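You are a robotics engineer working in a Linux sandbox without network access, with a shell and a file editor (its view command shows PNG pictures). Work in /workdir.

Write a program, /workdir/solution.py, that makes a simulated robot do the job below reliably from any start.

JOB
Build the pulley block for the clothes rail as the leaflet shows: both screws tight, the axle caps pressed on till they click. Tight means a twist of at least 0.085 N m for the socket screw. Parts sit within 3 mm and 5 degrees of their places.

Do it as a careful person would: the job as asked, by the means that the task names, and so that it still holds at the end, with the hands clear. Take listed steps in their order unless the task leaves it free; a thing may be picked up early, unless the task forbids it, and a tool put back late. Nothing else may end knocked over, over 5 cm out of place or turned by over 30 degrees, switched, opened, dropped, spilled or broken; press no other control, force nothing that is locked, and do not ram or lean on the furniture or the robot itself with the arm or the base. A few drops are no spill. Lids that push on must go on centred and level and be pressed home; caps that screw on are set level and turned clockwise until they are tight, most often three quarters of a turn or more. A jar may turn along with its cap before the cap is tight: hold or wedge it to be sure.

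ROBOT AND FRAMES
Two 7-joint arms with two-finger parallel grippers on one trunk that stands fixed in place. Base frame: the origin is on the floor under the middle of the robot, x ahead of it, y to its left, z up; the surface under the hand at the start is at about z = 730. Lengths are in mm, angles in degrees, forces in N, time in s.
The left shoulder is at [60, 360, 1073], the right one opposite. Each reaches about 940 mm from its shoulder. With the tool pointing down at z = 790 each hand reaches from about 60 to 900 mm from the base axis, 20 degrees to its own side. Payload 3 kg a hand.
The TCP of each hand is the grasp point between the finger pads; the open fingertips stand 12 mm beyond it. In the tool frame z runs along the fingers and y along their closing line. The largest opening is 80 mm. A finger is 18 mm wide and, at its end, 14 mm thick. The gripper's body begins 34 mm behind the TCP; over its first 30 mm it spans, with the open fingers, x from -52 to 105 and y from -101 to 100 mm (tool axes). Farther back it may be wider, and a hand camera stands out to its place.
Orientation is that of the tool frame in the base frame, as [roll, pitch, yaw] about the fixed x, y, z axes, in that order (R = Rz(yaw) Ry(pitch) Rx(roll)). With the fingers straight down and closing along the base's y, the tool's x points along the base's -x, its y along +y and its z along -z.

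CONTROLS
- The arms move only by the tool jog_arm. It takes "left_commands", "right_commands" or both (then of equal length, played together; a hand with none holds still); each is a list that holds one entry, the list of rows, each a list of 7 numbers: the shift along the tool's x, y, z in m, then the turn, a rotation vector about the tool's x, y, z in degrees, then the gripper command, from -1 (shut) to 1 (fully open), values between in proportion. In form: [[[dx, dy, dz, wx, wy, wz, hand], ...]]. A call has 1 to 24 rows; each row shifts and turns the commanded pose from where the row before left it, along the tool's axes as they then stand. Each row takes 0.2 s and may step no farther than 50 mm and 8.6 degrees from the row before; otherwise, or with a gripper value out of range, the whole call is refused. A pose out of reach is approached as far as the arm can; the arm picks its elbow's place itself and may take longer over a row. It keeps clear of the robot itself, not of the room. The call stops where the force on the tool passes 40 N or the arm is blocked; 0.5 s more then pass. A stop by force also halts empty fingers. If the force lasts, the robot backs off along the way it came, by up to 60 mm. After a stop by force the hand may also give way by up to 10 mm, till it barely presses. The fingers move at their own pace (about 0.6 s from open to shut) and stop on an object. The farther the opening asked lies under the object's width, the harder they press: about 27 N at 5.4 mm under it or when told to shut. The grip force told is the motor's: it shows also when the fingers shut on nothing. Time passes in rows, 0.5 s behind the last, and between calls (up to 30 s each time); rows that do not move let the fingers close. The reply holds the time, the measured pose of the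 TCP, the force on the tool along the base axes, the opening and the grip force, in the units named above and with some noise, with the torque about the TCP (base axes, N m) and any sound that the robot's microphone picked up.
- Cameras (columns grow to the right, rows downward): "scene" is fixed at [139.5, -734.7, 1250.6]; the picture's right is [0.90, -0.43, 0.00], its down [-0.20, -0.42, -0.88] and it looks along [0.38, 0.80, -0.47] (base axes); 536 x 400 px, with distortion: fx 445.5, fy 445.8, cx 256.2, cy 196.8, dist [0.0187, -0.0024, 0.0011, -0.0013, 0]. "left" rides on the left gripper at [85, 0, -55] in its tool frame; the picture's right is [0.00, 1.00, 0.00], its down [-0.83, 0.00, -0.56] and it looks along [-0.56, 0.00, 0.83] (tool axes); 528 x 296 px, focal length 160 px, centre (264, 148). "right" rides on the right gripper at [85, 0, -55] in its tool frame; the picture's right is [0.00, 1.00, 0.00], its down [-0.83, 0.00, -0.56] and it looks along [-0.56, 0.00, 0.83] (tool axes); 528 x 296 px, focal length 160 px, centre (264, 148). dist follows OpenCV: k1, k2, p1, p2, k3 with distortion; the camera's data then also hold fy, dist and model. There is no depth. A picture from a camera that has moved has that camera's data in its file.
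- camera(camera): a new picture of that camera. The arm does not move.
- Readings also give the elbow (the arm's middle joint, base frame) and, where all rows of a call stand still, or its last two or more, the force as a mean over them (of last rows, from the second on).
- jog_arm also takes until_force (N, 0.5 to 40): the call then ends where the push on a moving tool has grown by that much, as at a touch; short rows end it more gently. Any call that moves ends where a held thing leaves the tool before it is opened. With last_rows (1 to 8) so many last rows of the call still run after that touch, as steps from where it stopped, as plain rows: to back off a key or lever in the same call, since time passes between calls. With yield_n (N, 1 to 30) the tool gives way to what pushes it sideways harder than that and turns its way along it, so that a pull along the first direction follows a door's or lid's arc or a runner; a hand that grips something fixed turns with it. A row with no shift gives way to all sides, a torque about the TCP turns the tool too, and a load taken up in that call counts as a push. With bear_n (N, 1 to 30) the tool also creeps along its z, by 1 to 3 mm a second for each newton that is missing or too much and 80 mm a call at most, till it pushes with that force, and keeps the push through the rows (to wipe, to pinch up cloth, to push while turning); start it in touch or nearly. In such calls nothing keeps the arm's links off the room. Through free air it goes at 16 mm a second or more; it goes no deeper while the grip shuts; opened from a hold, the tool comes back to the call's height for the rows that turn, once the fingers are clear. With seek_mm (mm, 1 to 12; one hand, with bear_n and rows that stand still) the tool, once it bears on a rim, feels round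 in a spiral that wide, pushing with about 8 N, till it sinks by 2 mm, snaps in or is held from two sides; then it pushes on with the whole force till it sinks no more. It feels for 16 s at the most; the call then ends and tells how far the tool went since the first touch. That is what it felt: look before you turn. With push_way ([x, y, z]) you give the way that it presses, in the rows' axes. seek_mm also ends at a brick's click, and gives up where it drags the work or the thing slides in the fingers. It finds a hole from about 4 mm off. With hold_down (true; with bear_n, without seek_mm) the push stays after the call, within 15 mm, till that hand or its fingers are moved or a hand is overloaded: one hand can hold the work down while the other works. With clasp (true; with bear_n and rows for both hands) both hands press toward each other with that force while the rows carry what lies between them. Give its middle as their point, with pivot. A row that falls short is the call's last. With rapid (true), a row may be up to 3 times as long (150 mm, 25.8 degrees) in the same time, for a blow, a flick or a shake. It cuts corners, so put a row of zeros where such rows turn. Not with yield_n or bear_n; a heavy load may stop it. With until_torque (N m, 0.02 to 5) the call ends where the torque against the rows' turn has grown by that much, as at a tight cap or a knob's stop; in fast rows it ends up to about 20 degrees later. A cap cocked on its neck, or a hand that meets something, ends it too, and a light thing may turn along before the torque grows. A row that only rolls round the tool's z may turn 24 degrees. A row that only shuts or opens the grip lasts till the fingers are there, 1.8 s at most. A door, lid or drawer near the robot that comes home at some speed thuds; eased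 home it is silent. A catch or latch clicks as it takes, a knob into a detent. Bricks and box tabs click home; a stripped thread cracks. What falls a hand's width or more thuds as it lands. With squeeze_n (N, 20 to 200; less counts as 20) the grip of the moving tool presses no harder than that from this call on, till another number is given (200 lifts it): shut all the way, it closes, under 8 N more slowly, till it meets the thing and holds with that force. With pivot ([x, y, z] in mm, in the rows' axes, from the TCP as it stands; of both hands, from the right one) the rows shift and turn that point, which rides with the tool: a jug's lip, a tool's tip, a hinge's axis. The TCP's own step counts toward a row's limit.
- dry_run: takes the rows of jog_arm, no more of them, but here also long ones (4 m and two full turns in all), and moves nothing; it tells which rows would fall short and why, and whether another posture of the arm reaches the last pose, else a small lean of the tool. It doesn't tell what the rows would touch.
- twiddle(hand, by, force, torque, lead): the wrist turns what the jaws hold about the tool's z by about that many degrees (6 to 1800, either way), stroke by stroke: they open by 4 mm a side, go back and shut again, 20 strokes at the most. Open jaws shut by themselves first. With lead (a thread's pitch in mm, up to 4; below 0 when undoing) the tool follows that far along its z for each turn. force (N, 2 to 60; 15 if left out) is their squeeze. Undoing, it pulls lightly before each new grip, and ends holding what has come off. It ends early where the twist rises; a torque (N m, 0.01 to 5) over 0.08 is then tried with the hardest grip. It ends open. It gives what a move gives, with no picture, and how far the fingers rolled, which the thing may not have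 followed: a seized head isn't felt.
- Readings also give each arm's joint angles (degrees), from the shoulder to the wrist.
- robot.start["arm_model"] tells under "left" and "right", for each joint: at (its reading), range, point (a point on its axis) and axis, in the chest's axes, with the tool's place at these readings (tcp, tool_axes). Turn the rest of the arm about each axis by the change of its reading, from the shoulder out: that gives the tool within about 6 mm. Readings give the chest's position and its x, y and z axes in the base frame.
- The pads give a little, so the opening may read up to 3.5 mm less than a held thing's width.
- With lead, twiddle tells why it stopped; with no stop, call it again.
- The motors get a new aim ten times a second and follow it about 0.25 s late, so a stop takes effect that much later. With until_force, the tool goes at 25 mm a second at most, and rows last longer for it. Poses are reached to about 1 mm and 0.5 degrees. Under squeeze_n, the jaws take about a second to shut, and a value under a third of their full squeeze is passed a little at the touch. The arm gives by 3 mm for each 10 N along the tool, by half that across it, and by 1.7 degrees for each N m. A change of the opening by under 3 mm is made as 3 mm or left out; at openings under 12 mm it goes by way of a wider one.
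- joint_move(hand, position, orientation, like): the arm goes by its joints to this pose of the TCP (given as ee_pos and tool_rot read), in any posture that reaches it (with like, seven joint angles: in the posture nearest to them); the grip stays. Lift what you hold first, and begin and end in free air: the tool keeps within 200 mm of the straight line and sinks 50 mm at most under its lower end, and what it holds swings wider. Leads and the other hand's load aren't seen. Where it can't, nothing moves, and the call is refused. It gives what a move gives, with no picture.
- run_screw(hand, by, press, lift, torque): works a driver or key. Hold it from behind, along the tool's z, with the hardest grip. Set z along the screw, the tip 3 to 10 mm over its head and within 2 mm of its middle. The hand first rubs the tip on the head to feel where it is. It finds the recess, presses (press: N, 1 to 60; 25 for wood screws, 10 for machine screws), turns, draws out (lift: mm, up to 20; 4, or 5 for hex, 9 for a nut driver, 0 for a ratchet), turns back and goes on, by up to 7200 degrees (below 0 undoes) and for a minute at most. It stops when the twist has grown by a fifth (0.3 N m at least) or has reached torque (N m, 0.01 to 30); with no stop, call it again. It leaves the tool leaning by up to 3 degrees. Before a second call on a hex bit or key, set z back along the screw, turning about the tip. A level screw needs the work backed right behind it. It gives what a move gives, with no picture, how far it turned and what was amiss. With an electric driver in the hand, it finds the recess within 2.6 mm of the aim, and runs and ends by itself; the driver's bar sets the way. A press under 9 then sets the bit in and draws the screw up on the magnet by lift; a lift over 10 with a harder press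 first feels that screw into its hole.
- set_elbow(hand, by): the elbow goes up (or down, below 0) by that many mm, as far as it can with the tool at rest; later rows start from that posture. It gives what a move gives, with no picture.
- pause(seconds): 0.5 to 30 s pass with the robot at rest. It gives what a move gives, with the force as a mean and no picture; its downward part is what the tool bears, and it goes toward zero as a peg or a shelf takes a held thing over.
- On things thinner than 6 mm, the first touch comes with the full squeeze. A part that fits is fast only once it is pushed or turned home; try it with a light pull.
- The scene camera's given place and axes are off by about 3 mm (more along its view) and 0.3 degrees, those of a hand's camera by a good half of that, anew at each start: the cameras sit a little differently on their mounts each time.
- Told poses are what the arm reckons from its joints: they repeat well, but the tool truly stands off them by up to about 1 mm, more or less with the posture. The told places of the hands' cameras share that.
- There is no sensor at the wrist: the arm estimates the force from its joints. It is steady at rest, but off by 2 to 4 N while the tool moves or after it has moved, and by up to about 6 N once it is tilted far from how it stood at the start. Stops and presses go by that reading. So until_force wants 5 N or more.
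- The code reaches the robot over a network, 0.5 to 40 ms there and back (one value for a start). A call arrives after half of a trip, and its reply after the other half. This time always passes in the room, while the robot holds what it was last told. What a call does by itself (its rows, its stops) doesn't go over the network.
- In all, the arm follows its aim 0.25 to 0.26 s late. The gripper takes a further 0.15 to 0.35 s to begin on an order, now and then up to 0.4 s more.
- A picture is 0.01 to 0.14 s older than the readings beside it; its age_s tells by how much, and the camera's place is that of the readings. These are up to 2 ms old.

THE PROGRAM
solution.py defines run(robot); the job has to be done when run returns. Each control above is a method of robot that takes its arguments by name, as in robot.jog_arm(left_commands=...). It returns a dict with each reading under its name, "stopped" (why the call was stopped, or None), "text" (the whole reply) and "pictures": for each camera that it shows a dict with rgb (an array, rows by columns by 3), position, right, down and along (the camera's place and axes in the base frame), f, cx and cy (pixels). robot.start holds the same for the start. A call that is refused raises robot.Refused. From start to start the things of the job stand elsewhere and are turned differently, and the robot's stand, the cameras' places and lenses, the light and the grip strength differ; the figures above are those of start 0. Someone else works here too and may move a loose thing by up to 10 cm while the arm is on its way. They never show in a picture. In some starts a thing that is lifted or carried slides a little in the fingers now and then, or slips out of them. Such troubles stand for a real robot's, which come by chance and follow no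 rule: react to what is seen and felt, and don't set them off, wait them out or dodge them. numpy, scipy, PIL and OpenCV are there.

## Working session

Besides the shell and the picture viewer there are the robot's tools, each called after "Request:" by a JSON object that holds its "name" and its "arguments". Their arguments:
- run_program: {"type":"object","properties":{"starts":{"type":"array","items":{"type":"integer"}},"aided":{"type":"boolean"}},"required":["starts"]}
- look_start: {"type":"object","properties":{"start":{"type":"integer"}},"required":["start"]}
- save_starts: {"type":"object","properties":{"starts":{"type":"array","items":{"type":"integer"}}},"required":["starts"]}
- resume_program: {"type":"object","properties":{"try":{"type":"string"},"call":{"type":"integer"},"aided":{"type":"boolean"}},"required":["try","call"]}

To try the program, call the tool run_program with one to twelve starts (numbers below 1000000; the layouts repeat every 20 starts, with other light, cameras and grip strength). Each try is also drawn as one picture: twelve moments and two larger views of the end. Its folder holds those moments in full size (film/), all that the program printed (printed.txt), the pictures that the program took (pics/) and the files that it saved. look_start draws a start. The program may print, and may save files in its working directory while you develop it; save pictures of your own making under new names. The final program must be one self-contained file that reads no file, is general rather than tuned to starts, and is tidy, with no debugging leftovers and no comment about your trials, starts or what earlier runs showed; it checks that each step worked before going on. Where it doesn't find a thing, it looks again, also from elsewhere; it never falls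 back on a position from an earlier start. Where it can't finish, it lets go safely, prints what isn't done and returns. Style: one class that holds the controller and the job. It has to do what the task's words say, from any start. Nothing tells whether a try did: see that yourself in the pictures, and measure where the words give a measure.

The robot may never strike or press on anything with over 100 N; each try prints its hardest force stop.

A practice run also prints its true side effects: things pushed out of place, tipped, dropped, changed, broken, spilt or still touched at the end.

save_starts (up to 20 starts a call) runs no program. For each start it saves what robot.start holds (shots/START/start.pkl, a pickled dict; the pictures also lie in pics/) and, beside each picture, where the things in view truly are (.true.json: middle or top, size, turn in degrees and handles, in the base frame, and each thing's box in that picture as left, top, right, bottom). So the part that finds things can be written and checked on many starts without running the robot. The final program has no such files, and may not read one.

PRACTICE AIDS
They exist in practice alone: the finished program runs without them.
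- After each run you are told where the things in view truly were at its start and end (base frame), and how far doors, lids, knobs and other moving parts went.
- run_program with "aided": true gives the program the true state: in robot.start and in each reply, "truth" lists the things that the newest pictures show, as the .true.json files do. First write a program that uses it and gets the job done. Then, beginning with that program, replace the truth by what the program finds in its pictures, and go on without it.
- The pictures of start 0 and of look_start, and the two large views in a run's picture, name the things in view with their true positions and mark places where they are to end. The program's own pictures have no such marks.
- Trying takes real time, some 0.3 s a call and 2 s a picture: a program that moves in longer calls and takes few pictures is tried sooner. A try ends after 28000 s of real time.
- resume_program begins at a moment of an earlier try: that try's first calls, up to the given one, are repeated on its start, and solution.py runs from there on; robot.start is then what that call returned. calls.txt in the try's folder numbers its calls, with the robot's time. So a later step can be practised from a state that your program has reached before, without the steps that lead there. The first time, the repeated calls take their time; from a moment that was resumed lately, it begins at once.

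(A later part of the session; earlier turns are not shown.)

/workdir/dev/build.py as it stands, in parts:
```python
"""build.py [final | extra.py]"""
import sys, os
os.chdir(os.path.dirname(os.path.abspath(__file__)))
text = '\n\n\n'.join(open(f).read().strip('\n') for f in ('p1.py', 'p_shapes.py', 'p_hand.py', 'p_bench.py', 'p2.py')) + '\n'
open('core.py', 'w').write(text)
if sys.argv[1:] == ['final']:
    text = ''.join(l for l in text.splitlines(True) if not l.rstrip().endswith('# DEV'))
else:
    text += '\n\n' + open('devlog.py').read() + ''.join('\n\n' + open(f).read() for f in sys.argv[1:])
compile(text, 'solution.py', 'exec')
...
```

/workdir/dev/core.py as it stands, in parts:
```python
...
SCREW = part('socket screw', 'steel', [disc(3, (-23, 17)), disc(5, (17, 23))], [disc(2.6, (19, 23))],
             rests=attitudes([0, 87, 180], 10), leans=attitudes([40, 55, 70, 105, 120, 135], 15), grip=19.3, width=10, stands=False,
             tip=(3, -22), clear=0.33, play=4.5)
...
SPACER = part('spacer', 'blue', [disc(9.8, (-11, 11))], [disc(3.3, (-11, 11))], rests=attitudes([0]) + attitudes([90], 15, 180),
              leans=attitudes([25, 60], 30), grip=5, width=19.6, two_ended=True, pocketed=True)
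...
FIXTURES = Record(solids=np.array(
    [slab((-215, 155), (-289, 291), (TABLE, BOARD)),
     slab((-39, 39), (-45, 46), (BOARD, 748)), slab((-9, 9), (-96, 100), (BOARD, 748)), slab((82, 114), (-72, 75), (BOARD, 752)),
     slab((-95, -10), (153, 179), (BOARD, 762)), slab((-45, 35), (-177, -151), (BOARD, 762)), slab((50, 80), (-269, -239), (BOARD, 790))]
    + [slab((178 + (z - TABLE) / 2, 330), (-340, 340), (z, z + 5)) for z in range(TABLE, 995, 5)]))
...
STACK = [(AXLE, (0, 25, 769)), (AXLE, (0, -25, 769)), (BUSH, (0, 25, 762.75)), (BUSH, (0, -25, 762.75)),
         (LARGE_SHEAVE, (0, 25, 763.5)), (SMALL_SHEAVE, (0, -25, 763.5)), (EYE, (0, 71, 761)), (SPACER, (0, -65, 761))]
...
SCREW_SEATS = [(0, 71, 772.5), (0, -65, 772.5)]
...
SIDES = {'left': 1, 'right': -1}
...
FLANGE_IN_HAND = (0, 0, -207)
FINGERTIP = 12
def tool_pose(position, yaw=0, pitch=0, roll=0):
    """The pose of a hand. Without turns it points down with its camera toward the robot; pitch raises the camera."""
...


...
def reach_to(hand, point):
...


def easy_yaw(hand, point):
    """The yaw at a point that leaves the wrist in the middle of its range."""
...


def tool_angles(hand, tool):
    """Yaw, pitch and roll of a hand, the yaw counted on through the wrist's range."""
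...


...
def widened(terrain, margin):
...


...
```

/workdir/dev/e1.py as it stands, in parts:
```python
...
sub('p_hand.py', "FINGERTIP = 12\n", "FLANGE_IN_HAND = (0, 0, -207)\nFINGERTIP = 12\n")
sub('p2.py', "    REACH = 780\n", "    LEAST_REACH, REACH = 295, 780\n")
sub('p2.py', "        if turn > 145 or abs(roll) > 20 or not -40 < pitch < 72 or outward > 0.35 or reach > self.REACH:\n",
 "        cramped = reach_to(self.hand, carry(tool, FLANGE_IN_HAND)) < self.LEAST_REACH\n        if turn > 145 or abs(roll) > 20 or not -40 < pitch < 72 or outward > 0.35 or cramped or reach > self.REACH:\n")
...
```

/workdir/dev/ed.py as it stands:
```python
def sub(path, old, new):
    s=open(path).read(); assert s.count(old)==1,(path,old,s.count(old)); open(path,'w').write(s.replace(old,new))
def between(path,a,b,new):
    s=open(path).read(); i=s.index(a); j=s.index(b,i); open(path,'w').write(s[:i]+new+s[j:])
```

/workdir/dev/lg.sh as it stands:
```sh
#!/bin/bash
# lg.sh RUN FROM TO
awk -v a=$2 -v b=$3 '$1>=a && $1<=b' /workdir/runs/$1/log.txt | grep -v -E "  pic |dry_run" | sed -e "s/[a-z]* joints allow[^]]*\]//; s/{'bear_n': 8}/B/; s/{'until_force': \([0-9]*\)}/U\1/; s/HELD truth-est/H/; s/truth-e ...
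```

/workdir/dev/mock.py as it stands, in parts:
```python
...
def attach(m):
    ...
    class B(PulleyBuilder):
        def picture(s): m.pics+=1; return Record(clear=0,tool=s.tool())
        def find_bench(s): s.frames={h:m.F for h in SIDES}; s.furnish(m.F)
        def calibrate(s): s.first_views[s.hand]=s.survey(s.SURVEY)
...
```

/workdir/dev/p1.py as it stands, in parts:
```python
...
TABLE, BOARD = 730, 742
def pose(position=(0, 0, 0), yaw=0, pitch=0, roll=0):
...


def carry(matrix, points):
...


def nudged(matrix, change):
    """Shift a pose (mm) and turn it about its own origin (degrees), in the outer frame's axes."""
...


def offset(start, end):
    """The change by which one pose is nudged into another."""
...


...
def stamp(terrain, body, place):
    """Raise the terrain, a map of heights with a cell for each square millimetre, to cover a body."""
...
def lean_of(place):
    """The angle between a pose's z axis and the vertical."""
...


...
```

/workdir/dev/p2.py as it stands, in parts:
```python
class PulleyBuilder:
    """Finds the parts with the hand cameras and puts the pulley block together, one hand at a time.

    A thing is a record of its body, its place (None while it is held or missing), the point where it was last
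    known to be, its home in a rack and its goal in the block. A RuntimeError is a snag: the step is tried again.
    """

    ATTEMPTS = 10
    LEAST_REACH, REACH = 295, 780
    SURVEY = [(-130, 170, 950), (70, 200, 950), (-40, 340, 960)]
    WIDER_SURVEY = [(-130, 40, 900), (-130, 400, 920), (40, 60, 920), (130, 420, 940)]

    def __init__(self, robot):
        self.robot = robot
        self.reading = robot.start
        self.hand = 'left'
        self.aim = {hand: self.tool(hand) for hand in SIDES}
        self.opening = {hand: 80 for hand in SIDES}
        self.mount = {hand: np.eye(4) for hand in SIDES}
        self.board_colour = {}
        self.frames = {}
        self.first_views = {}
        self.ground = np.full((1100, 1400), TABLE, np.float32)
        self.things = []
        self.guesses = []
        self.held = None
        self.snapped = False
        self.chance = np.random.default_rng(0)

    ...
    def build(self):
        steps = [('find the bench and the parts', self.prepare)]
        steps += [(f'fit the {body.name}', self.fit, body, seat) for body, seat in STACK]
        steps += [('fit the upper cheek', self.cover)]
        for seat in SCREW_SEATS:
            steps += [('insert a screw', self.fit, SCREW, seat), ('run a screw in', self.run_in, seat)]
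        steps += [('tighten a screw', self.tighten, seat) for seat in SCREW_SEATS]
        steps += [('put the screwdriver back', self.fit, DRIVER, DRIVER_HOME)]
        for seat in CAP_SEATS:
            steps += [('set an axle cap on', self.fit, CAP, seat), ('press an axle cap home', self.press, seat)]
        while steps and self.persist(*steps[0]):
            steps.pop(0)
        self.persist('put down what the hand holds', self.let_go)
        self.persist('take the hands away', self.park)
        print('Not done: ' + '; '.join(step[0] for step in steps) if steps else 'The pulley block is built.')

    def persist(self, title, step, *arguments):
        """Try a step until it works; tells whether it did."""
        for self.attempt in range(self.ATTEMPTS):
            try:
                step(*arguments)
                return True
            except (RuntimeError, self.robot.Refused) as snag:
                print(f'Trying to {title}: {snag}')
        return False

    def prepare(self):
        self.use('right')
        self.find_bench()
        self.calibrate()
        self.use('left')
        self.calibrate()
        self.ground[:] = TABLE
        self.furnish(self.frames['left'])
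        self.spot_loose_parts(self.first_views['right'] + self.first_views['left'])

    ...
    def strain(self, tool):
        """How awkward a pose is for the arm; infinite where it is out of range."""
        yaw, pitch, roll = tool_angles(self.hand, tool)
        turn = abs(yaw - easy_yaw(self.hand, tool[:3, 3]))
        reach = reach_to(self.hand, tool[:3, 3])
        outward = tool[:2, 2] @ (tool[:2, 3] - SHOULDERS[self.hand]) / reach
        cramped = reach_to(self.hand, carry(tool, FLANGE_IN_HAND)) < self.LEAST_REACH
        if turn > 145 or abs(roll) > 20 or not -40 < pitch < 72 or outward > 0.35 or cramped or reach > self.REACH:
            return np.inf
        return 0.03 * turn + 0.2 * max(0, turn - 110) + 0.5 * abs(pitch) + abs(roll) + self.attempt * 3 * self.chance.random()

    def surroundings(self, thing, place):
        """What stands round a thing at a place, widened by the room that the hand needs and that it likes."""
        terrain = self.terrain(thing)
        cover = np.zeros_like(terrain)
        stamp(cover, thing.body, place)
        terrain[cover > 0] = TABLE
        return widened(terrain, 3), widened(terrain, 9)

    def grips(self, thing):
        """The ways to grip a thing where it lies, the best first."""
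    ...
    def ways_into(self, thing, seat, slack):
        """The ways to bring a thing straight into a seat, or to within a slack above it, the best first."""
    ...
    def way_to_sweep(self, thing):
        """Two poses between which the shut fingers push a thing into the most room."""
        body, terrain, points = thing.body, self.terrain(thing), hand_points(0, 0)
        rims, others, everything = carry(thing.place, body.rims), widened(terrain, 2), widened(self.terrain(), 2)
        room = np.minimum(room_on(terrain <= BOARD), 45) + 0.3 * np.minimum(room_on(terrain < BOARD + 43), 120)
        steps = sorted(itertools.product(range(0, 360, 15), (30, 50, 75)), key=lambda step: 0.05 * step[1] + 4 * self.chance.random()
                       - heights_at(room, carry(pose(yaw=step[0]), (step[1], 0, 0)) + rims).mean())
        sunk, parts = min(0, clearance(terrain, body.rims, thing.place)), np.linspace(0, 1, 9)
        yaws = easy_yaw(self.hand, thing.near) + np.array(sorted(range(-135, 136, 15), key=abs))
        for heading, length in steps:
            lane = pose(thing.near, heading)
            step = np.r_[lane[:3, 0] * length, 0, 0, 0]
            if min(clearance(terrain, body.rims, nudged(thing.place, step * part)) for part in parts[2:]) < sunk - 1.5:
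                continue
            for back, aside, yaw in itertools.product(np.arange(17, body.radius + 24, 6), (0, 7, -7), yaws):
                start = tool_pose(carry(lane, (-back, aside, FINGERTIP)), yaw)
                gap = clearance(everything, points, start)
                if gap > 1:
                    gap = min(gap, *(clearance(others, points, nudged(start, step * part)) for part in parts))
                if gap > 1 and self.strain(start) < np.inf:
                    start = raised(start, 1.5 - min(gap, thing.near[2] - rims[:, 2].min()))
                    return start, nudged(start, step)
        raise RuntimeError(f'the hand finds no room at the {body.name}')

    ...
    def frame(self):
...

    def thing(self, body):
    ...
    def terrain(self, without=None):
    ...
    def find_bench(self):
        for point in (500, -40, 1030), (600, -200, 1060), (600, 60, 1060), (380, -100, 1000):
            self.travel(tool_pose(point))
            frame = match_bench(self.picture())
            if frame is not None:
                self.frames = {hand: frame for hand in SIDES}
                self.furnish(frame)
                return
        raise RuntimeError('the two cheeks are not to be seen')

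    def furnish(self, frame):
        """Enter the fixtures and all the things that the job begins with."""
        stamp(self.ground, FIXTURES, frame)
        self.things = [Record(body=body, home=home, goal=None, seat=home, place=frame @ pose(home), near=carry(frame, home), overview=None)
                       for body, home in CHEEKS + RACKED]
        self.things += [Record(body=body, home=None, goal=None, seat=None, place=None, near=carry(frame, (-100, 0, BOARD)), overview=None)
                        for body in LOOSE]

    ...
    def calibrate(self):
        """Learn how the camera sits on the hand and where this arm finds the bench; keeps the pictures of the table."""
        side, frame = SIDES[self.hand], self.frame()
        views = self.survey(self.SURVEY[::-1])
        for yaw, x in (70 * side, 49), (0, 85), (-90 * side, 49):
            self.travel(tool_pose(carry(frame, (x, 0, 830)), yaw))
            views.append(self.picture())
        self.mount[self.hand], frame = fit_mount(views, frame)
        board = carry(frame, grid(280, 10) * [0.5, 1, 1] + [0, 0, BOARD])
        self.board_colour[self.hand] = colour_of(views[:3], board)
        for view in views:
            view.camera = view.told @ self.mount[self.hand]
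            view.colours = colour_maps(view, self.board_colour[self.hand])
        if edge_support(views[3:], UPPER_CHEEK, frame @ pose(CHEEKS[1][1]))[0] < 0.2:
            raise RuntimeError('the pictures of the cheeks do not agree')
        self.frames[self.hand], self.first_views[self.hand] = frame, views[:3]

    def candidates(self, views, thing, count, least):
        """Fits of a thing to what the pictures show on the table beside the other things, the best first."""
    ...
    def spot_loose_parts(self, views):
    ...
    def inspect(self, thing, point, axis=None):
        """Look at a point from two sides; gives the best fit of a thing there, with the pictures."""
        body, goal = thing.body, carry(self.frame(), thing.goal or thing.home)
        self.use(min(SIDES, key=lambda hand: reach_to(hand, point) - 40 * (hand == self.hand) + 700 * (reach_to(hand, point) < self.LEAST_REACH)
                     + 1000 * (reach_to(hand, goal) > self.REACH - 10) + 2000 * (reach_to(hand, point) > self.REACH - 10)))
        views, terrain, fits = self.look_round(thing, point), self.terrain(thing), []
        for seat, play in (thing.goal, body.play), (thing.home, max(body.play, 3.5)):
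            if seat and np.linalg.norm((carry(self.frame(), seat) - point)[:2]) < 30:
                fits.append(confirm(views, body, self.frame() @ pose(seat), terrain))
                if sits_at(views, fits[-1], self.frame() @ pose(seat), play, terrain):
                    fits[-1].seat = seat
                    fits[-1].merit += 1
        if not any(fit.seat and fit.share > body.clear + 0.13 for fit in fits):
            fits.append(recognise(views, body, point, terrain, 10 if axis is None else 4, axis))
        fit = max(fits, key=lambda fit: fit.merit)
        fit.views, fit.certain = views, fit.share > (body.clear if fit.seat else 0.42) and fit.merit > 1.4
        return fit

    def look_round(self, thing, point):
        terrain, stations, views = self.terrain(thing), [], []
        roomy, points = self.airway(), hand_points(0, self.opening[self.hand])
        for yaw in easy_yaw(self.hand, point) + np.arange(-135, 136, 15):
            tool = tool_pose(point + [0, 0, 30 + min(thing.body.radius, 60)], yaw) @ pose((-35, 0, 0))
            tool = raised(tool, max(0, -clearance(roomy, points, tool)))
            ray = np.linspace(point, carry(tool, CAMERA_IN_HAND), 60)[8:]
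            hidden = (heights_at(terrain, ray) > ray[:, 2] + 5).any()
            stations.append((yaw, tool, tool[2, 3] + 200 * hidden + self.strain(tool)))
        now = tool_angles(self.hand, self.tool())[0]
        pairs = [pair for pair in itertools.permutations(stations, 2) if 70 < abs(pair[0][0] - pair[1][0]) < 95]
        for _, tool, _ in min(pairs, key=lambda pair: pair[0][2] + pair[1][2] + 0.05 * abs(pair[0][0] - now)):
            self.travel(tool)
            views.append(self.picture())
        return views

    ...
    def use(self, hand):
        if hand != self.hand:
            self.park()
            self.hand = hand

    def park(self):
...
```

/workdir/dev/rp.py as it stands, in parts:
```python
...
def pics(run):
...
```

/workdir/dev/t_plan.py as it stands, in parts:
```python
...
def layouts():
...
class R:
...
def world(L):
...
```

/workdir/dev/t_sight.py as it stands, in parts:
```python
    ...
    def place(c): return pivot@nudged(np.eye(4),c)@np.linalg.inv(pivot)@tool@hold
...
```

```bash
cd /workdir/dev; cat > e8.py <<'E'
from ed import *
between('p2.py', "        cramped = reach_to(", "    def surroundings", '''        cramp = max(0, 295 - reach_to(self.hand, carry(tool, FLANGE_IN_HAND)))
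        if turn > 145 or abs(roll) > 20 or not -40 < pitch < 72 or outward > 0.35 or cramp > 60 or reach > self.REACH:
            return np.inf
        return 0.03 * turn + 0.2 * max(0, turn - 110) + 0.5 * abs(pitch) + abs(roll) + 0.4 * cramp + self.attempt * 3 * self.chance.random()

''')
sub('p2.py', "    LEAST_REACH, REACH = 295, 780\n", "    REACH = 780\n")
sub('p2.py', " + 700 * (reach_to(hand, point) < self.LEAST_REACH)", "")
sub('p2.py', """        for yaw in easy_yaw(self.hand, point) + np.arange(-135, 136, 15):
            tool = tool_pose(point + [0, 0, 30 + min(thing.body.radius, 60)], yaw) @ pose((-35, 0, 0))
""", """        for yaw, pitch in itertools.product(easy_yaw(self.hand, point) + np.arange(-135, 136, 15), (0, 18)):
            tool = tool_pose(point, yaw, pitch) @ pose((-35, 0, -30 - min(thing.body.radius, 60)))
""")
sub('p2.py', "stations.append((yaw, tool, tool[2, 3] + 200 * hidden + self.strain(tool)))", "stations.append((yaw, tool, tool[2, 3] + 200 * hidden + 0.8 * pitch + 2 * self.strain(tool)))")
sub('p2.py', "        return widened(terrain, 3), widened(terrain, 9)", "        return widened(terrain, 1 if self.attempt % 3 == 1 and self.cornered else 3), widened(terrain, 9)")
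E
python3 e8.py; sed -i 's/ and self.cornered//' p2.py; python3 build.py; cat > t_one.py <<'E'
from t_plan import *
Ls=layouts(); b=world(Ls[7]); b.hand='right'; F=b.frame(); used=set()
for q,seat in STACK[:7]:
    th=next(t for t in b.things if t.body is q and id(t) not in used); used.add(id(th)); th.place=F@pose(seat); th.seat=seat
th=b.thing(SPACER); P=th.place.copy()
for dx in -1,0,1,2,3:
  th.place=nudged(P,[dx,0,0,0,0,0]); th.near=th.place[:3,3]
  for b.attempt in 0,1:
    w=b.ways_into(th,STACK[7][1],0)
    try: a,e=b.way_to_sweep(th); s=(tool_angles('right',a),offset(a,e)[:2])
    except RuntimeError: s='NO'
    print(dx,b.attempt,len(w),w and tool_angles('right',w[0].tool),s)
E
python3 t_one.py
```

```text
1462 lines
-1 0 23 [112.  10.   0.] (array([189.3,  -0. ,   0. ]), array([  7.8, -29. ]))
-1 1 53 [112.   5.   0.] (array([189.3,  -0. ,   0. ]), array([  7.8, -29. ]))
0 0 23 [112.  10.   0.] (array([189.3,  -0. ,   0. ]), array([  7.8, -29. ]))
0 1 41 [112.  10.   0.] (array([189.3,  -0. ,   0. ]), array([  7.8, -29. ]))
1 0 18 [112.  10.   0.] (array([189.3,  -0. ,   0. ]), array([  7.8, -29. ]))
1 1 42 [112.  10.   0.] (array([189.3,  -0. ,   0. ]), array([  7.8, -29. ]))
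2 0 18 [112.  10.   0.] NO
2 1 42 [112.  10.   0.] NO
3 0 12 [112.  15.   0.] NO
3 1 42 [112.  10.   0.] NO
```

```bash
cd /workdir/dev; cat > t_one.py <<'E'
from t_plan import *
p=pics('025_start167')[184]
b=PulleyBuilder(R()); b.attempt=0; b.hand='right'; F=p['frame']; b.frames={h:F for h in SIDES}; b.furnish(F)
for t,(n,pl) in zip(b.things,p['things']):
    t.place=pl
    if pl is not None: t.near=pl[:3,3]; print(n,pl[:3,3],round(lean_of(pl)),end='; ')
th=b.thing(SPACER); th.place=pose((538,-282.5,753)); th.near=th.place[:3,3]; print(F[:3,3])
for b.attempt in 0,1:
    w=b.ways_into(th,STACK[7][1],0)
    try: a,e=b.way_to_sweep(th); s=(tool_angles('right',a),offset(a,e)[:2])
    except RuntimeError: s='NO'
    print(b.attempt,len(b.grips(th)),len(w),w and tool_angles('right',w[0].tool),s)
E
python3 t_one.py
```

```text
lower cheek [523.4 -50.6 748. ] 0; upper cheek [621.4 -50.7 758. ] 0; axle [523.4 -25.6 769. ] 0; axle [523.4 -75.6 769. ] 0; socket screw [ 493.4 -214.6  769. ] 0; socket screw [ 543.4 -214.7  769. ] 0; hex screwdriver [ 588.3 -304.7  844. ] 0; hanging eye [523.4  20.4 761. ] 0; large sheave [523.4 -25.6 763.5] 0; small sheave [523.4 -75.6 763.5] 0; spacer [ 538.3 -282.2  753. ] 0; flanged bush [523.4 -25.6 762.7] 0; flanged bush [523.4 -75.6 762.7] 0; axle cap [ 411.  -155.1  748.5] 0; axle cap [ 457.5 -120.3  748.5] 0; [525.8 -51.    0. ]
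0 2 12 [105.  15.   0.] NO
1 7 34 [105.  15.   0.] NO
```

```bash
cd /workdir/dev; cat > e9.py <<'E'
from ed import *
sub('p2.py', "widened(terrain, 1 if self.attempt % 3 == 1 else 3)", "widened(terrain, self.margin)")
sub('p2.py', "widened(terrain, 2), widened(self.terrain(), 2)", "widened(terrain, self.margin - 1), widened(self.terrain(), self.margin - 1)")
sub('p2.py', "        raise RuntimeError(f'the hand finds no room", "        self.margin = 1\n        raise RuntimeError(f'the hand finds no room")
sub('p2.py', "        for self.attempt in range(self.ATTEMPTS):", "        self.margin = 3\n        for self.attempt in range(self.ATTEMPTS):")
sub('p2.py', """            for back, aside, yaw in itertools.product(np.arange(17, body.radius + 24, 6), (0, 7, -7), yaws):
                start = tool_pose(carry(lane, (-back, aside, FINGERTIP)), yaw)
""", """            for pitch, back, aside, yaw in itertools.product((0, 18), np.arange(17, body.radius + 24, 6), (0, 7, -7), yaws):
                start = tool_pose(carry(lane, (-back, aside, 0)), yaw, pitch) @ pose((0, 0, -FINGERTIP))
""")
between('p2.py', "        self.use('right')\n        self.find_bench()", "        self.spot_loose_parts(", '''        self.hand = 'left'
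        self.park()
        self.hand = 'right'
        self.find_bench()
        self.calibrate()
        self.use('left')
        self.calibrate()
''')
sub('p2.py', "                self.furnish(frame)\n", "                self.furnish()\n")
sub('p2.py', '''    def furnish(self, frame):
        """Enter the fixtures and all the things that the job begins with."""
        stamp(self.ground, FIXTURES, frame)
''', '''    def map_ground(self):
        self.ground[:] = TABLE
        stamp(self.ground, FIXTURES, self.frame())

    def furnish(self):
        """Enter the fixtures and all the things that the job begins with."""
        frame = self.frame()
        self.map_ground()
''')
sub('p2.py', "= frame, views[:3]\n", "= frame, views[:3]\n        self.furnish()\n")
sub('p2.py', '''        if hand != self.hand:
            self.park()
            self.hand = hand
''', '''        """Change hands. The two arms find the bench in slightly different places, and the map moves along with it."""
        if hand != self.hand:
            self.park()
            shift, self.hand = self.frames[hand] @ np.linalg.inv(self.frame()), hand
            self.map_ground()
            for thing in self.things:
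                thing.near, thing.place = carry(shift, thing.near), None if thing.place is None else shift @ thing.place
''')
sub('p2.py', "        self.snapped = False\n        self.chance", "        self.attempt, self.margin = 0, 3\n        self.snapped = False\n        self.chance")
sub('mock.py', "s.furnish(m.F)", "s.furnish()")
sub('t_plan.py', "b.furnish(F)", "b.furnish()")
E
python3 e9.py; python3 build.py; s=163; n=$(grep -E "does not go" ../runs/025_start$s/log.txt | head -1 | awk '{print $1}'); grep -E " tip | host |SNAG|INSERT" ../runs/025_start$s/log.txt | awk -v n=$n '$1>n-90 && $1<n+40' | cut -c1-130; ./lg.sh 025_start$s $((n-60)) $n | grep U[0-9] | sed 's/F \[[^]]*\]//' | cut -d' ' -f2,6- | cut -c1-110
```

```text
1475 lines
 255  410.6 INSERT right 
 258  414.5     tip socket screw [-1.  -0.4] 0.44 slack inf lean 0.3 truth-est [ 0.8 -1.4  0.3] tilt 1 yaw -75
 258  414.5     host [ 0.2  0.6 -0.2]
 301  525.2 INSERT right 
 304  527.9     tip socket screw [-0.8 -0.6] 0.56 slack inf lean 0.0 truth-est [ 0.4 -1.1  0. ] tilt 1 yaw -90
 304  527.9     host [0.9 0.5 0.5]
 344  570.9 SNAG RuntimeError('the socket screw does not go into its seat')
 344  570.9 INSERT right 
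 347  573.5     tip socket screw [-1.2 -2.2] 0.27 slack inf lean 2.9 truth-est [-0.1 -0.4  0.3] tilt 3 yaw -86
 347  573.5     host [0. 0. 0.]
 365  598.6 INSERT right 
 368  602.3     tip socket screw [-1.4 -1. ] 0.64 slack inf lean 1.5 truth-est [-0.1 -0.4 -0.4] tilt 2 yaw -41
 368  602.3     host [0.4 0.5 0.2]
300 U7 [444.2 -114. 793. ] [75. -0. 0.]  w 24.0 
307 U5 [475.8 -14.5 819. ] [75.5 -0. -0. ]  w 8.6 H [0.1 -0.9 0.1] tilt 1 yaw -89 STOP
310 U5 [474.4 -14.9 818.9] [75. -0. 0.]  w 8.6 H [0.5 -0.5 0.2] tilt 1 yaw -90 STOP
313 U5 [473.9 -15.6 818.9] [75. -0. 0.]  w 8.6 H [1. -0.8 0.2] tilt 2 yaw -89 STOP
316 U5 [475. -15.2 818.9] [75. -0. 0.]  w 8.6 H [0.9 -0.2 0.2] tilt 2 yaw -89 STOP
319 U5 [473.9 -14.7 818.8] [75. -0. -0.]  w 8.6 H [1. -0.7 0.3] tilt 2 yaw -89 STOP
322 U5 [474.3 -16.2 818.9] [75. -0.1 -0. ]  w 8.6 H [0.6 -0.2 0.2] tilt 2 yaw -89 STOP
325 U5 [475.2 -14. 818.9] [75. 0.1 0. ]  w 8.6 H [0.7 -0.3 0.2] tilt 1 yaw -89 STOP
328 U5 [473.7 -14.9 818.4] [74.9 0. -0.2]  w 8.6 H [0.1 -0.5 0.7] tilt 2 yaw -89 STOP
331 U5 [474.6 -16.4 818.9] [74.9 -0.1 0.2]  w 8.6 H [0.4 -1. 0.2] tilt 2 yaw -89 STOP
334 U5 [474.5 -13.5 818.9] [74.9 -0.1 0.1]  w 8.6 H [0.4 -0.9 0.2] tilt 1 yaw -88 STOP
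338 U5 [473.1 -17.9 818.6] [74.8 -0. 0.2]  w 8.6 H [0.9 0.5 0.5] tilt 6 yaw -88 STOP
341 U5 [476. -14.6 818.7] [74.8 -0. 0.2]  w 8.6 H [1. -0.8 0.4] tilt 2 yaw -87 STOP
344 U5 [473.3 -14.6 818.4] [74.8 0.2 -0.3]  w 8.6 H [0.5 -0.7 -0.3] tilt 2 yaw -87 STOP
```

```bash
cd /workdir/dev; cat > e10.py <<'E'
from ed import *
sub('p2.py', """        for seat in SCREW_SEATS:
            steps += [('insert a screw', self.fit, SCREW, seat), ('run a screw in', self.run_in, seat)]
""", """        steps += [('insert a screw', self.fit, SCREW, seat) for seat in SCREW_SEATS]
        steps += [('run a screw in', self.run_in, seat) for seat in SCREW_SEATS]
""")
E
python3 e10.py; python3 build.py; s=164; n=$(grep -E "does not go" ../runs/025_start$s/log.txt | head -1 | awk '{print $1}'); ./lg.sh 025_start$s $((n-22)) $((n+1)) 200 | sed 's/F \[[^]]*\]//; s/push_way[^}]*//' | cut -d' ' -f2,4- | grep -v -E "^[0-9]+ [lr] [0-9]+ \[.*w [0-9.]* $" | cut -c1-170; (timeout 300 python3 smoke.py 2 | head -3) 
```

```text
1475 lines
200 l 9 [617.1 127.3 788.5] [66.3 49.9 -0.1]  w 18.8 H [0.3 0.5 -0.1] tilt 10 yaw -159 
201 l 11 U6 [617. 127.3 757.3] [66.2 49.9 -0.1]  w 18.8 H [0.4 0.5 0.1] tilt 10 yaw -159 
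202 FIND left spacer
207 recognise 2 spacer [613.5 121.4 752.3] moved share 0.73 merit 8.1 [(90, 1.4), (90, 1.1), (90, 1.0)] T [1.5 -0.4 0.7] tilt 0 yaw -158
207 TAKE left spacer 
210 confirm 1 spacer [613.8 120.1 752.1] moved [0.3 -1.3 -0.2] share 0.72 merit 5.5 T [1.2 0.9 0.9] tilt 0 yaw -158
210 confirm 3 spacer [613.5 121.2 752.5] moved [0. -0.1 0.2] share 0.73 merit 9.8 T [1.5 -0.2 0.5] tilt 0 yaw -158
211 l 6 U7 [613.5 121. 762.7] [-75.3 -0.1 0.1]  w 33.8 
212 ways 182 ('cost 1', ([-75., -0., 0.]), ([-90., -0., 0.]), 'lean 0')
212 INSERT left 
212 SIGHT left 
213 l 2 [613.6 122.1 794.8] [-75.2 -0.1 0.1]  w 19.3 H [0.4 -0.2 1.5] tilt 0 yaw -157 
214 l 15 [572.9 -165.5 802.8] [-90.1 -0.2 -0.1]  w 19.3 H [1.1 -0.6 1.5] tilt 0 yaw -172 
215 sight spacer tip [-0.9 -1.6 0. ] lean 0.1 share 0.56 T [2. 1. 1.5] tilt 0 yaw -172
215 host [0.3 0.3 0. ]
216 l 1 [574.3 -163.1 802.5] [-90. -0.2 -0.1]  w 19.3 H [1.6 0.6 0.8] tilt 0 yaw -172 
217 l 12 U6 [574.6 -163.4 774.2] [-90.1 -0.2 -0.1]  w 19.2 H [1.3 0.9 1.1] tilt 1 yaw -172 STOP
218 l 2 U9 [575.1 -164.4 773.8] [-90.1 -0.3 0.2]  w 19.2 H [1.7 1.9 1.5] tilt 2 yaw -171 
219 l 3 {'bear_n': 10, 'seek_mm': 3, '} [571.6 -157.7 773.7] [-89.5 -0.3 0.5]  w 19.0 H [1.2 2.2 1.6
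220 l 1 [572. -158.2 773.5] [-90.1 -0.2 0. ]  w 19.0 H [1.9 1.7 1.8] tilt 7 yaw -165 
221 l 2 U9 [572.3 -158.3 773.4] [-90.1 -0.4 0.1]  w 19.0 H [1.6 1.8 1.9] tilt 6 yaw -165 
221 SNAG RuntimeError('the spacer does not go into its seat')
221 FIT left spacer (0, -65, 761)
221 SET_DOWN left 
222 l 2 [572.3 -156. 813.7] [-90. -0. 0.1]  w 19.0 H [1.6 1.4 1.6] tilt 7 yaw -165 
The pulley block is built.
 290  587.5 END cpu 20
```

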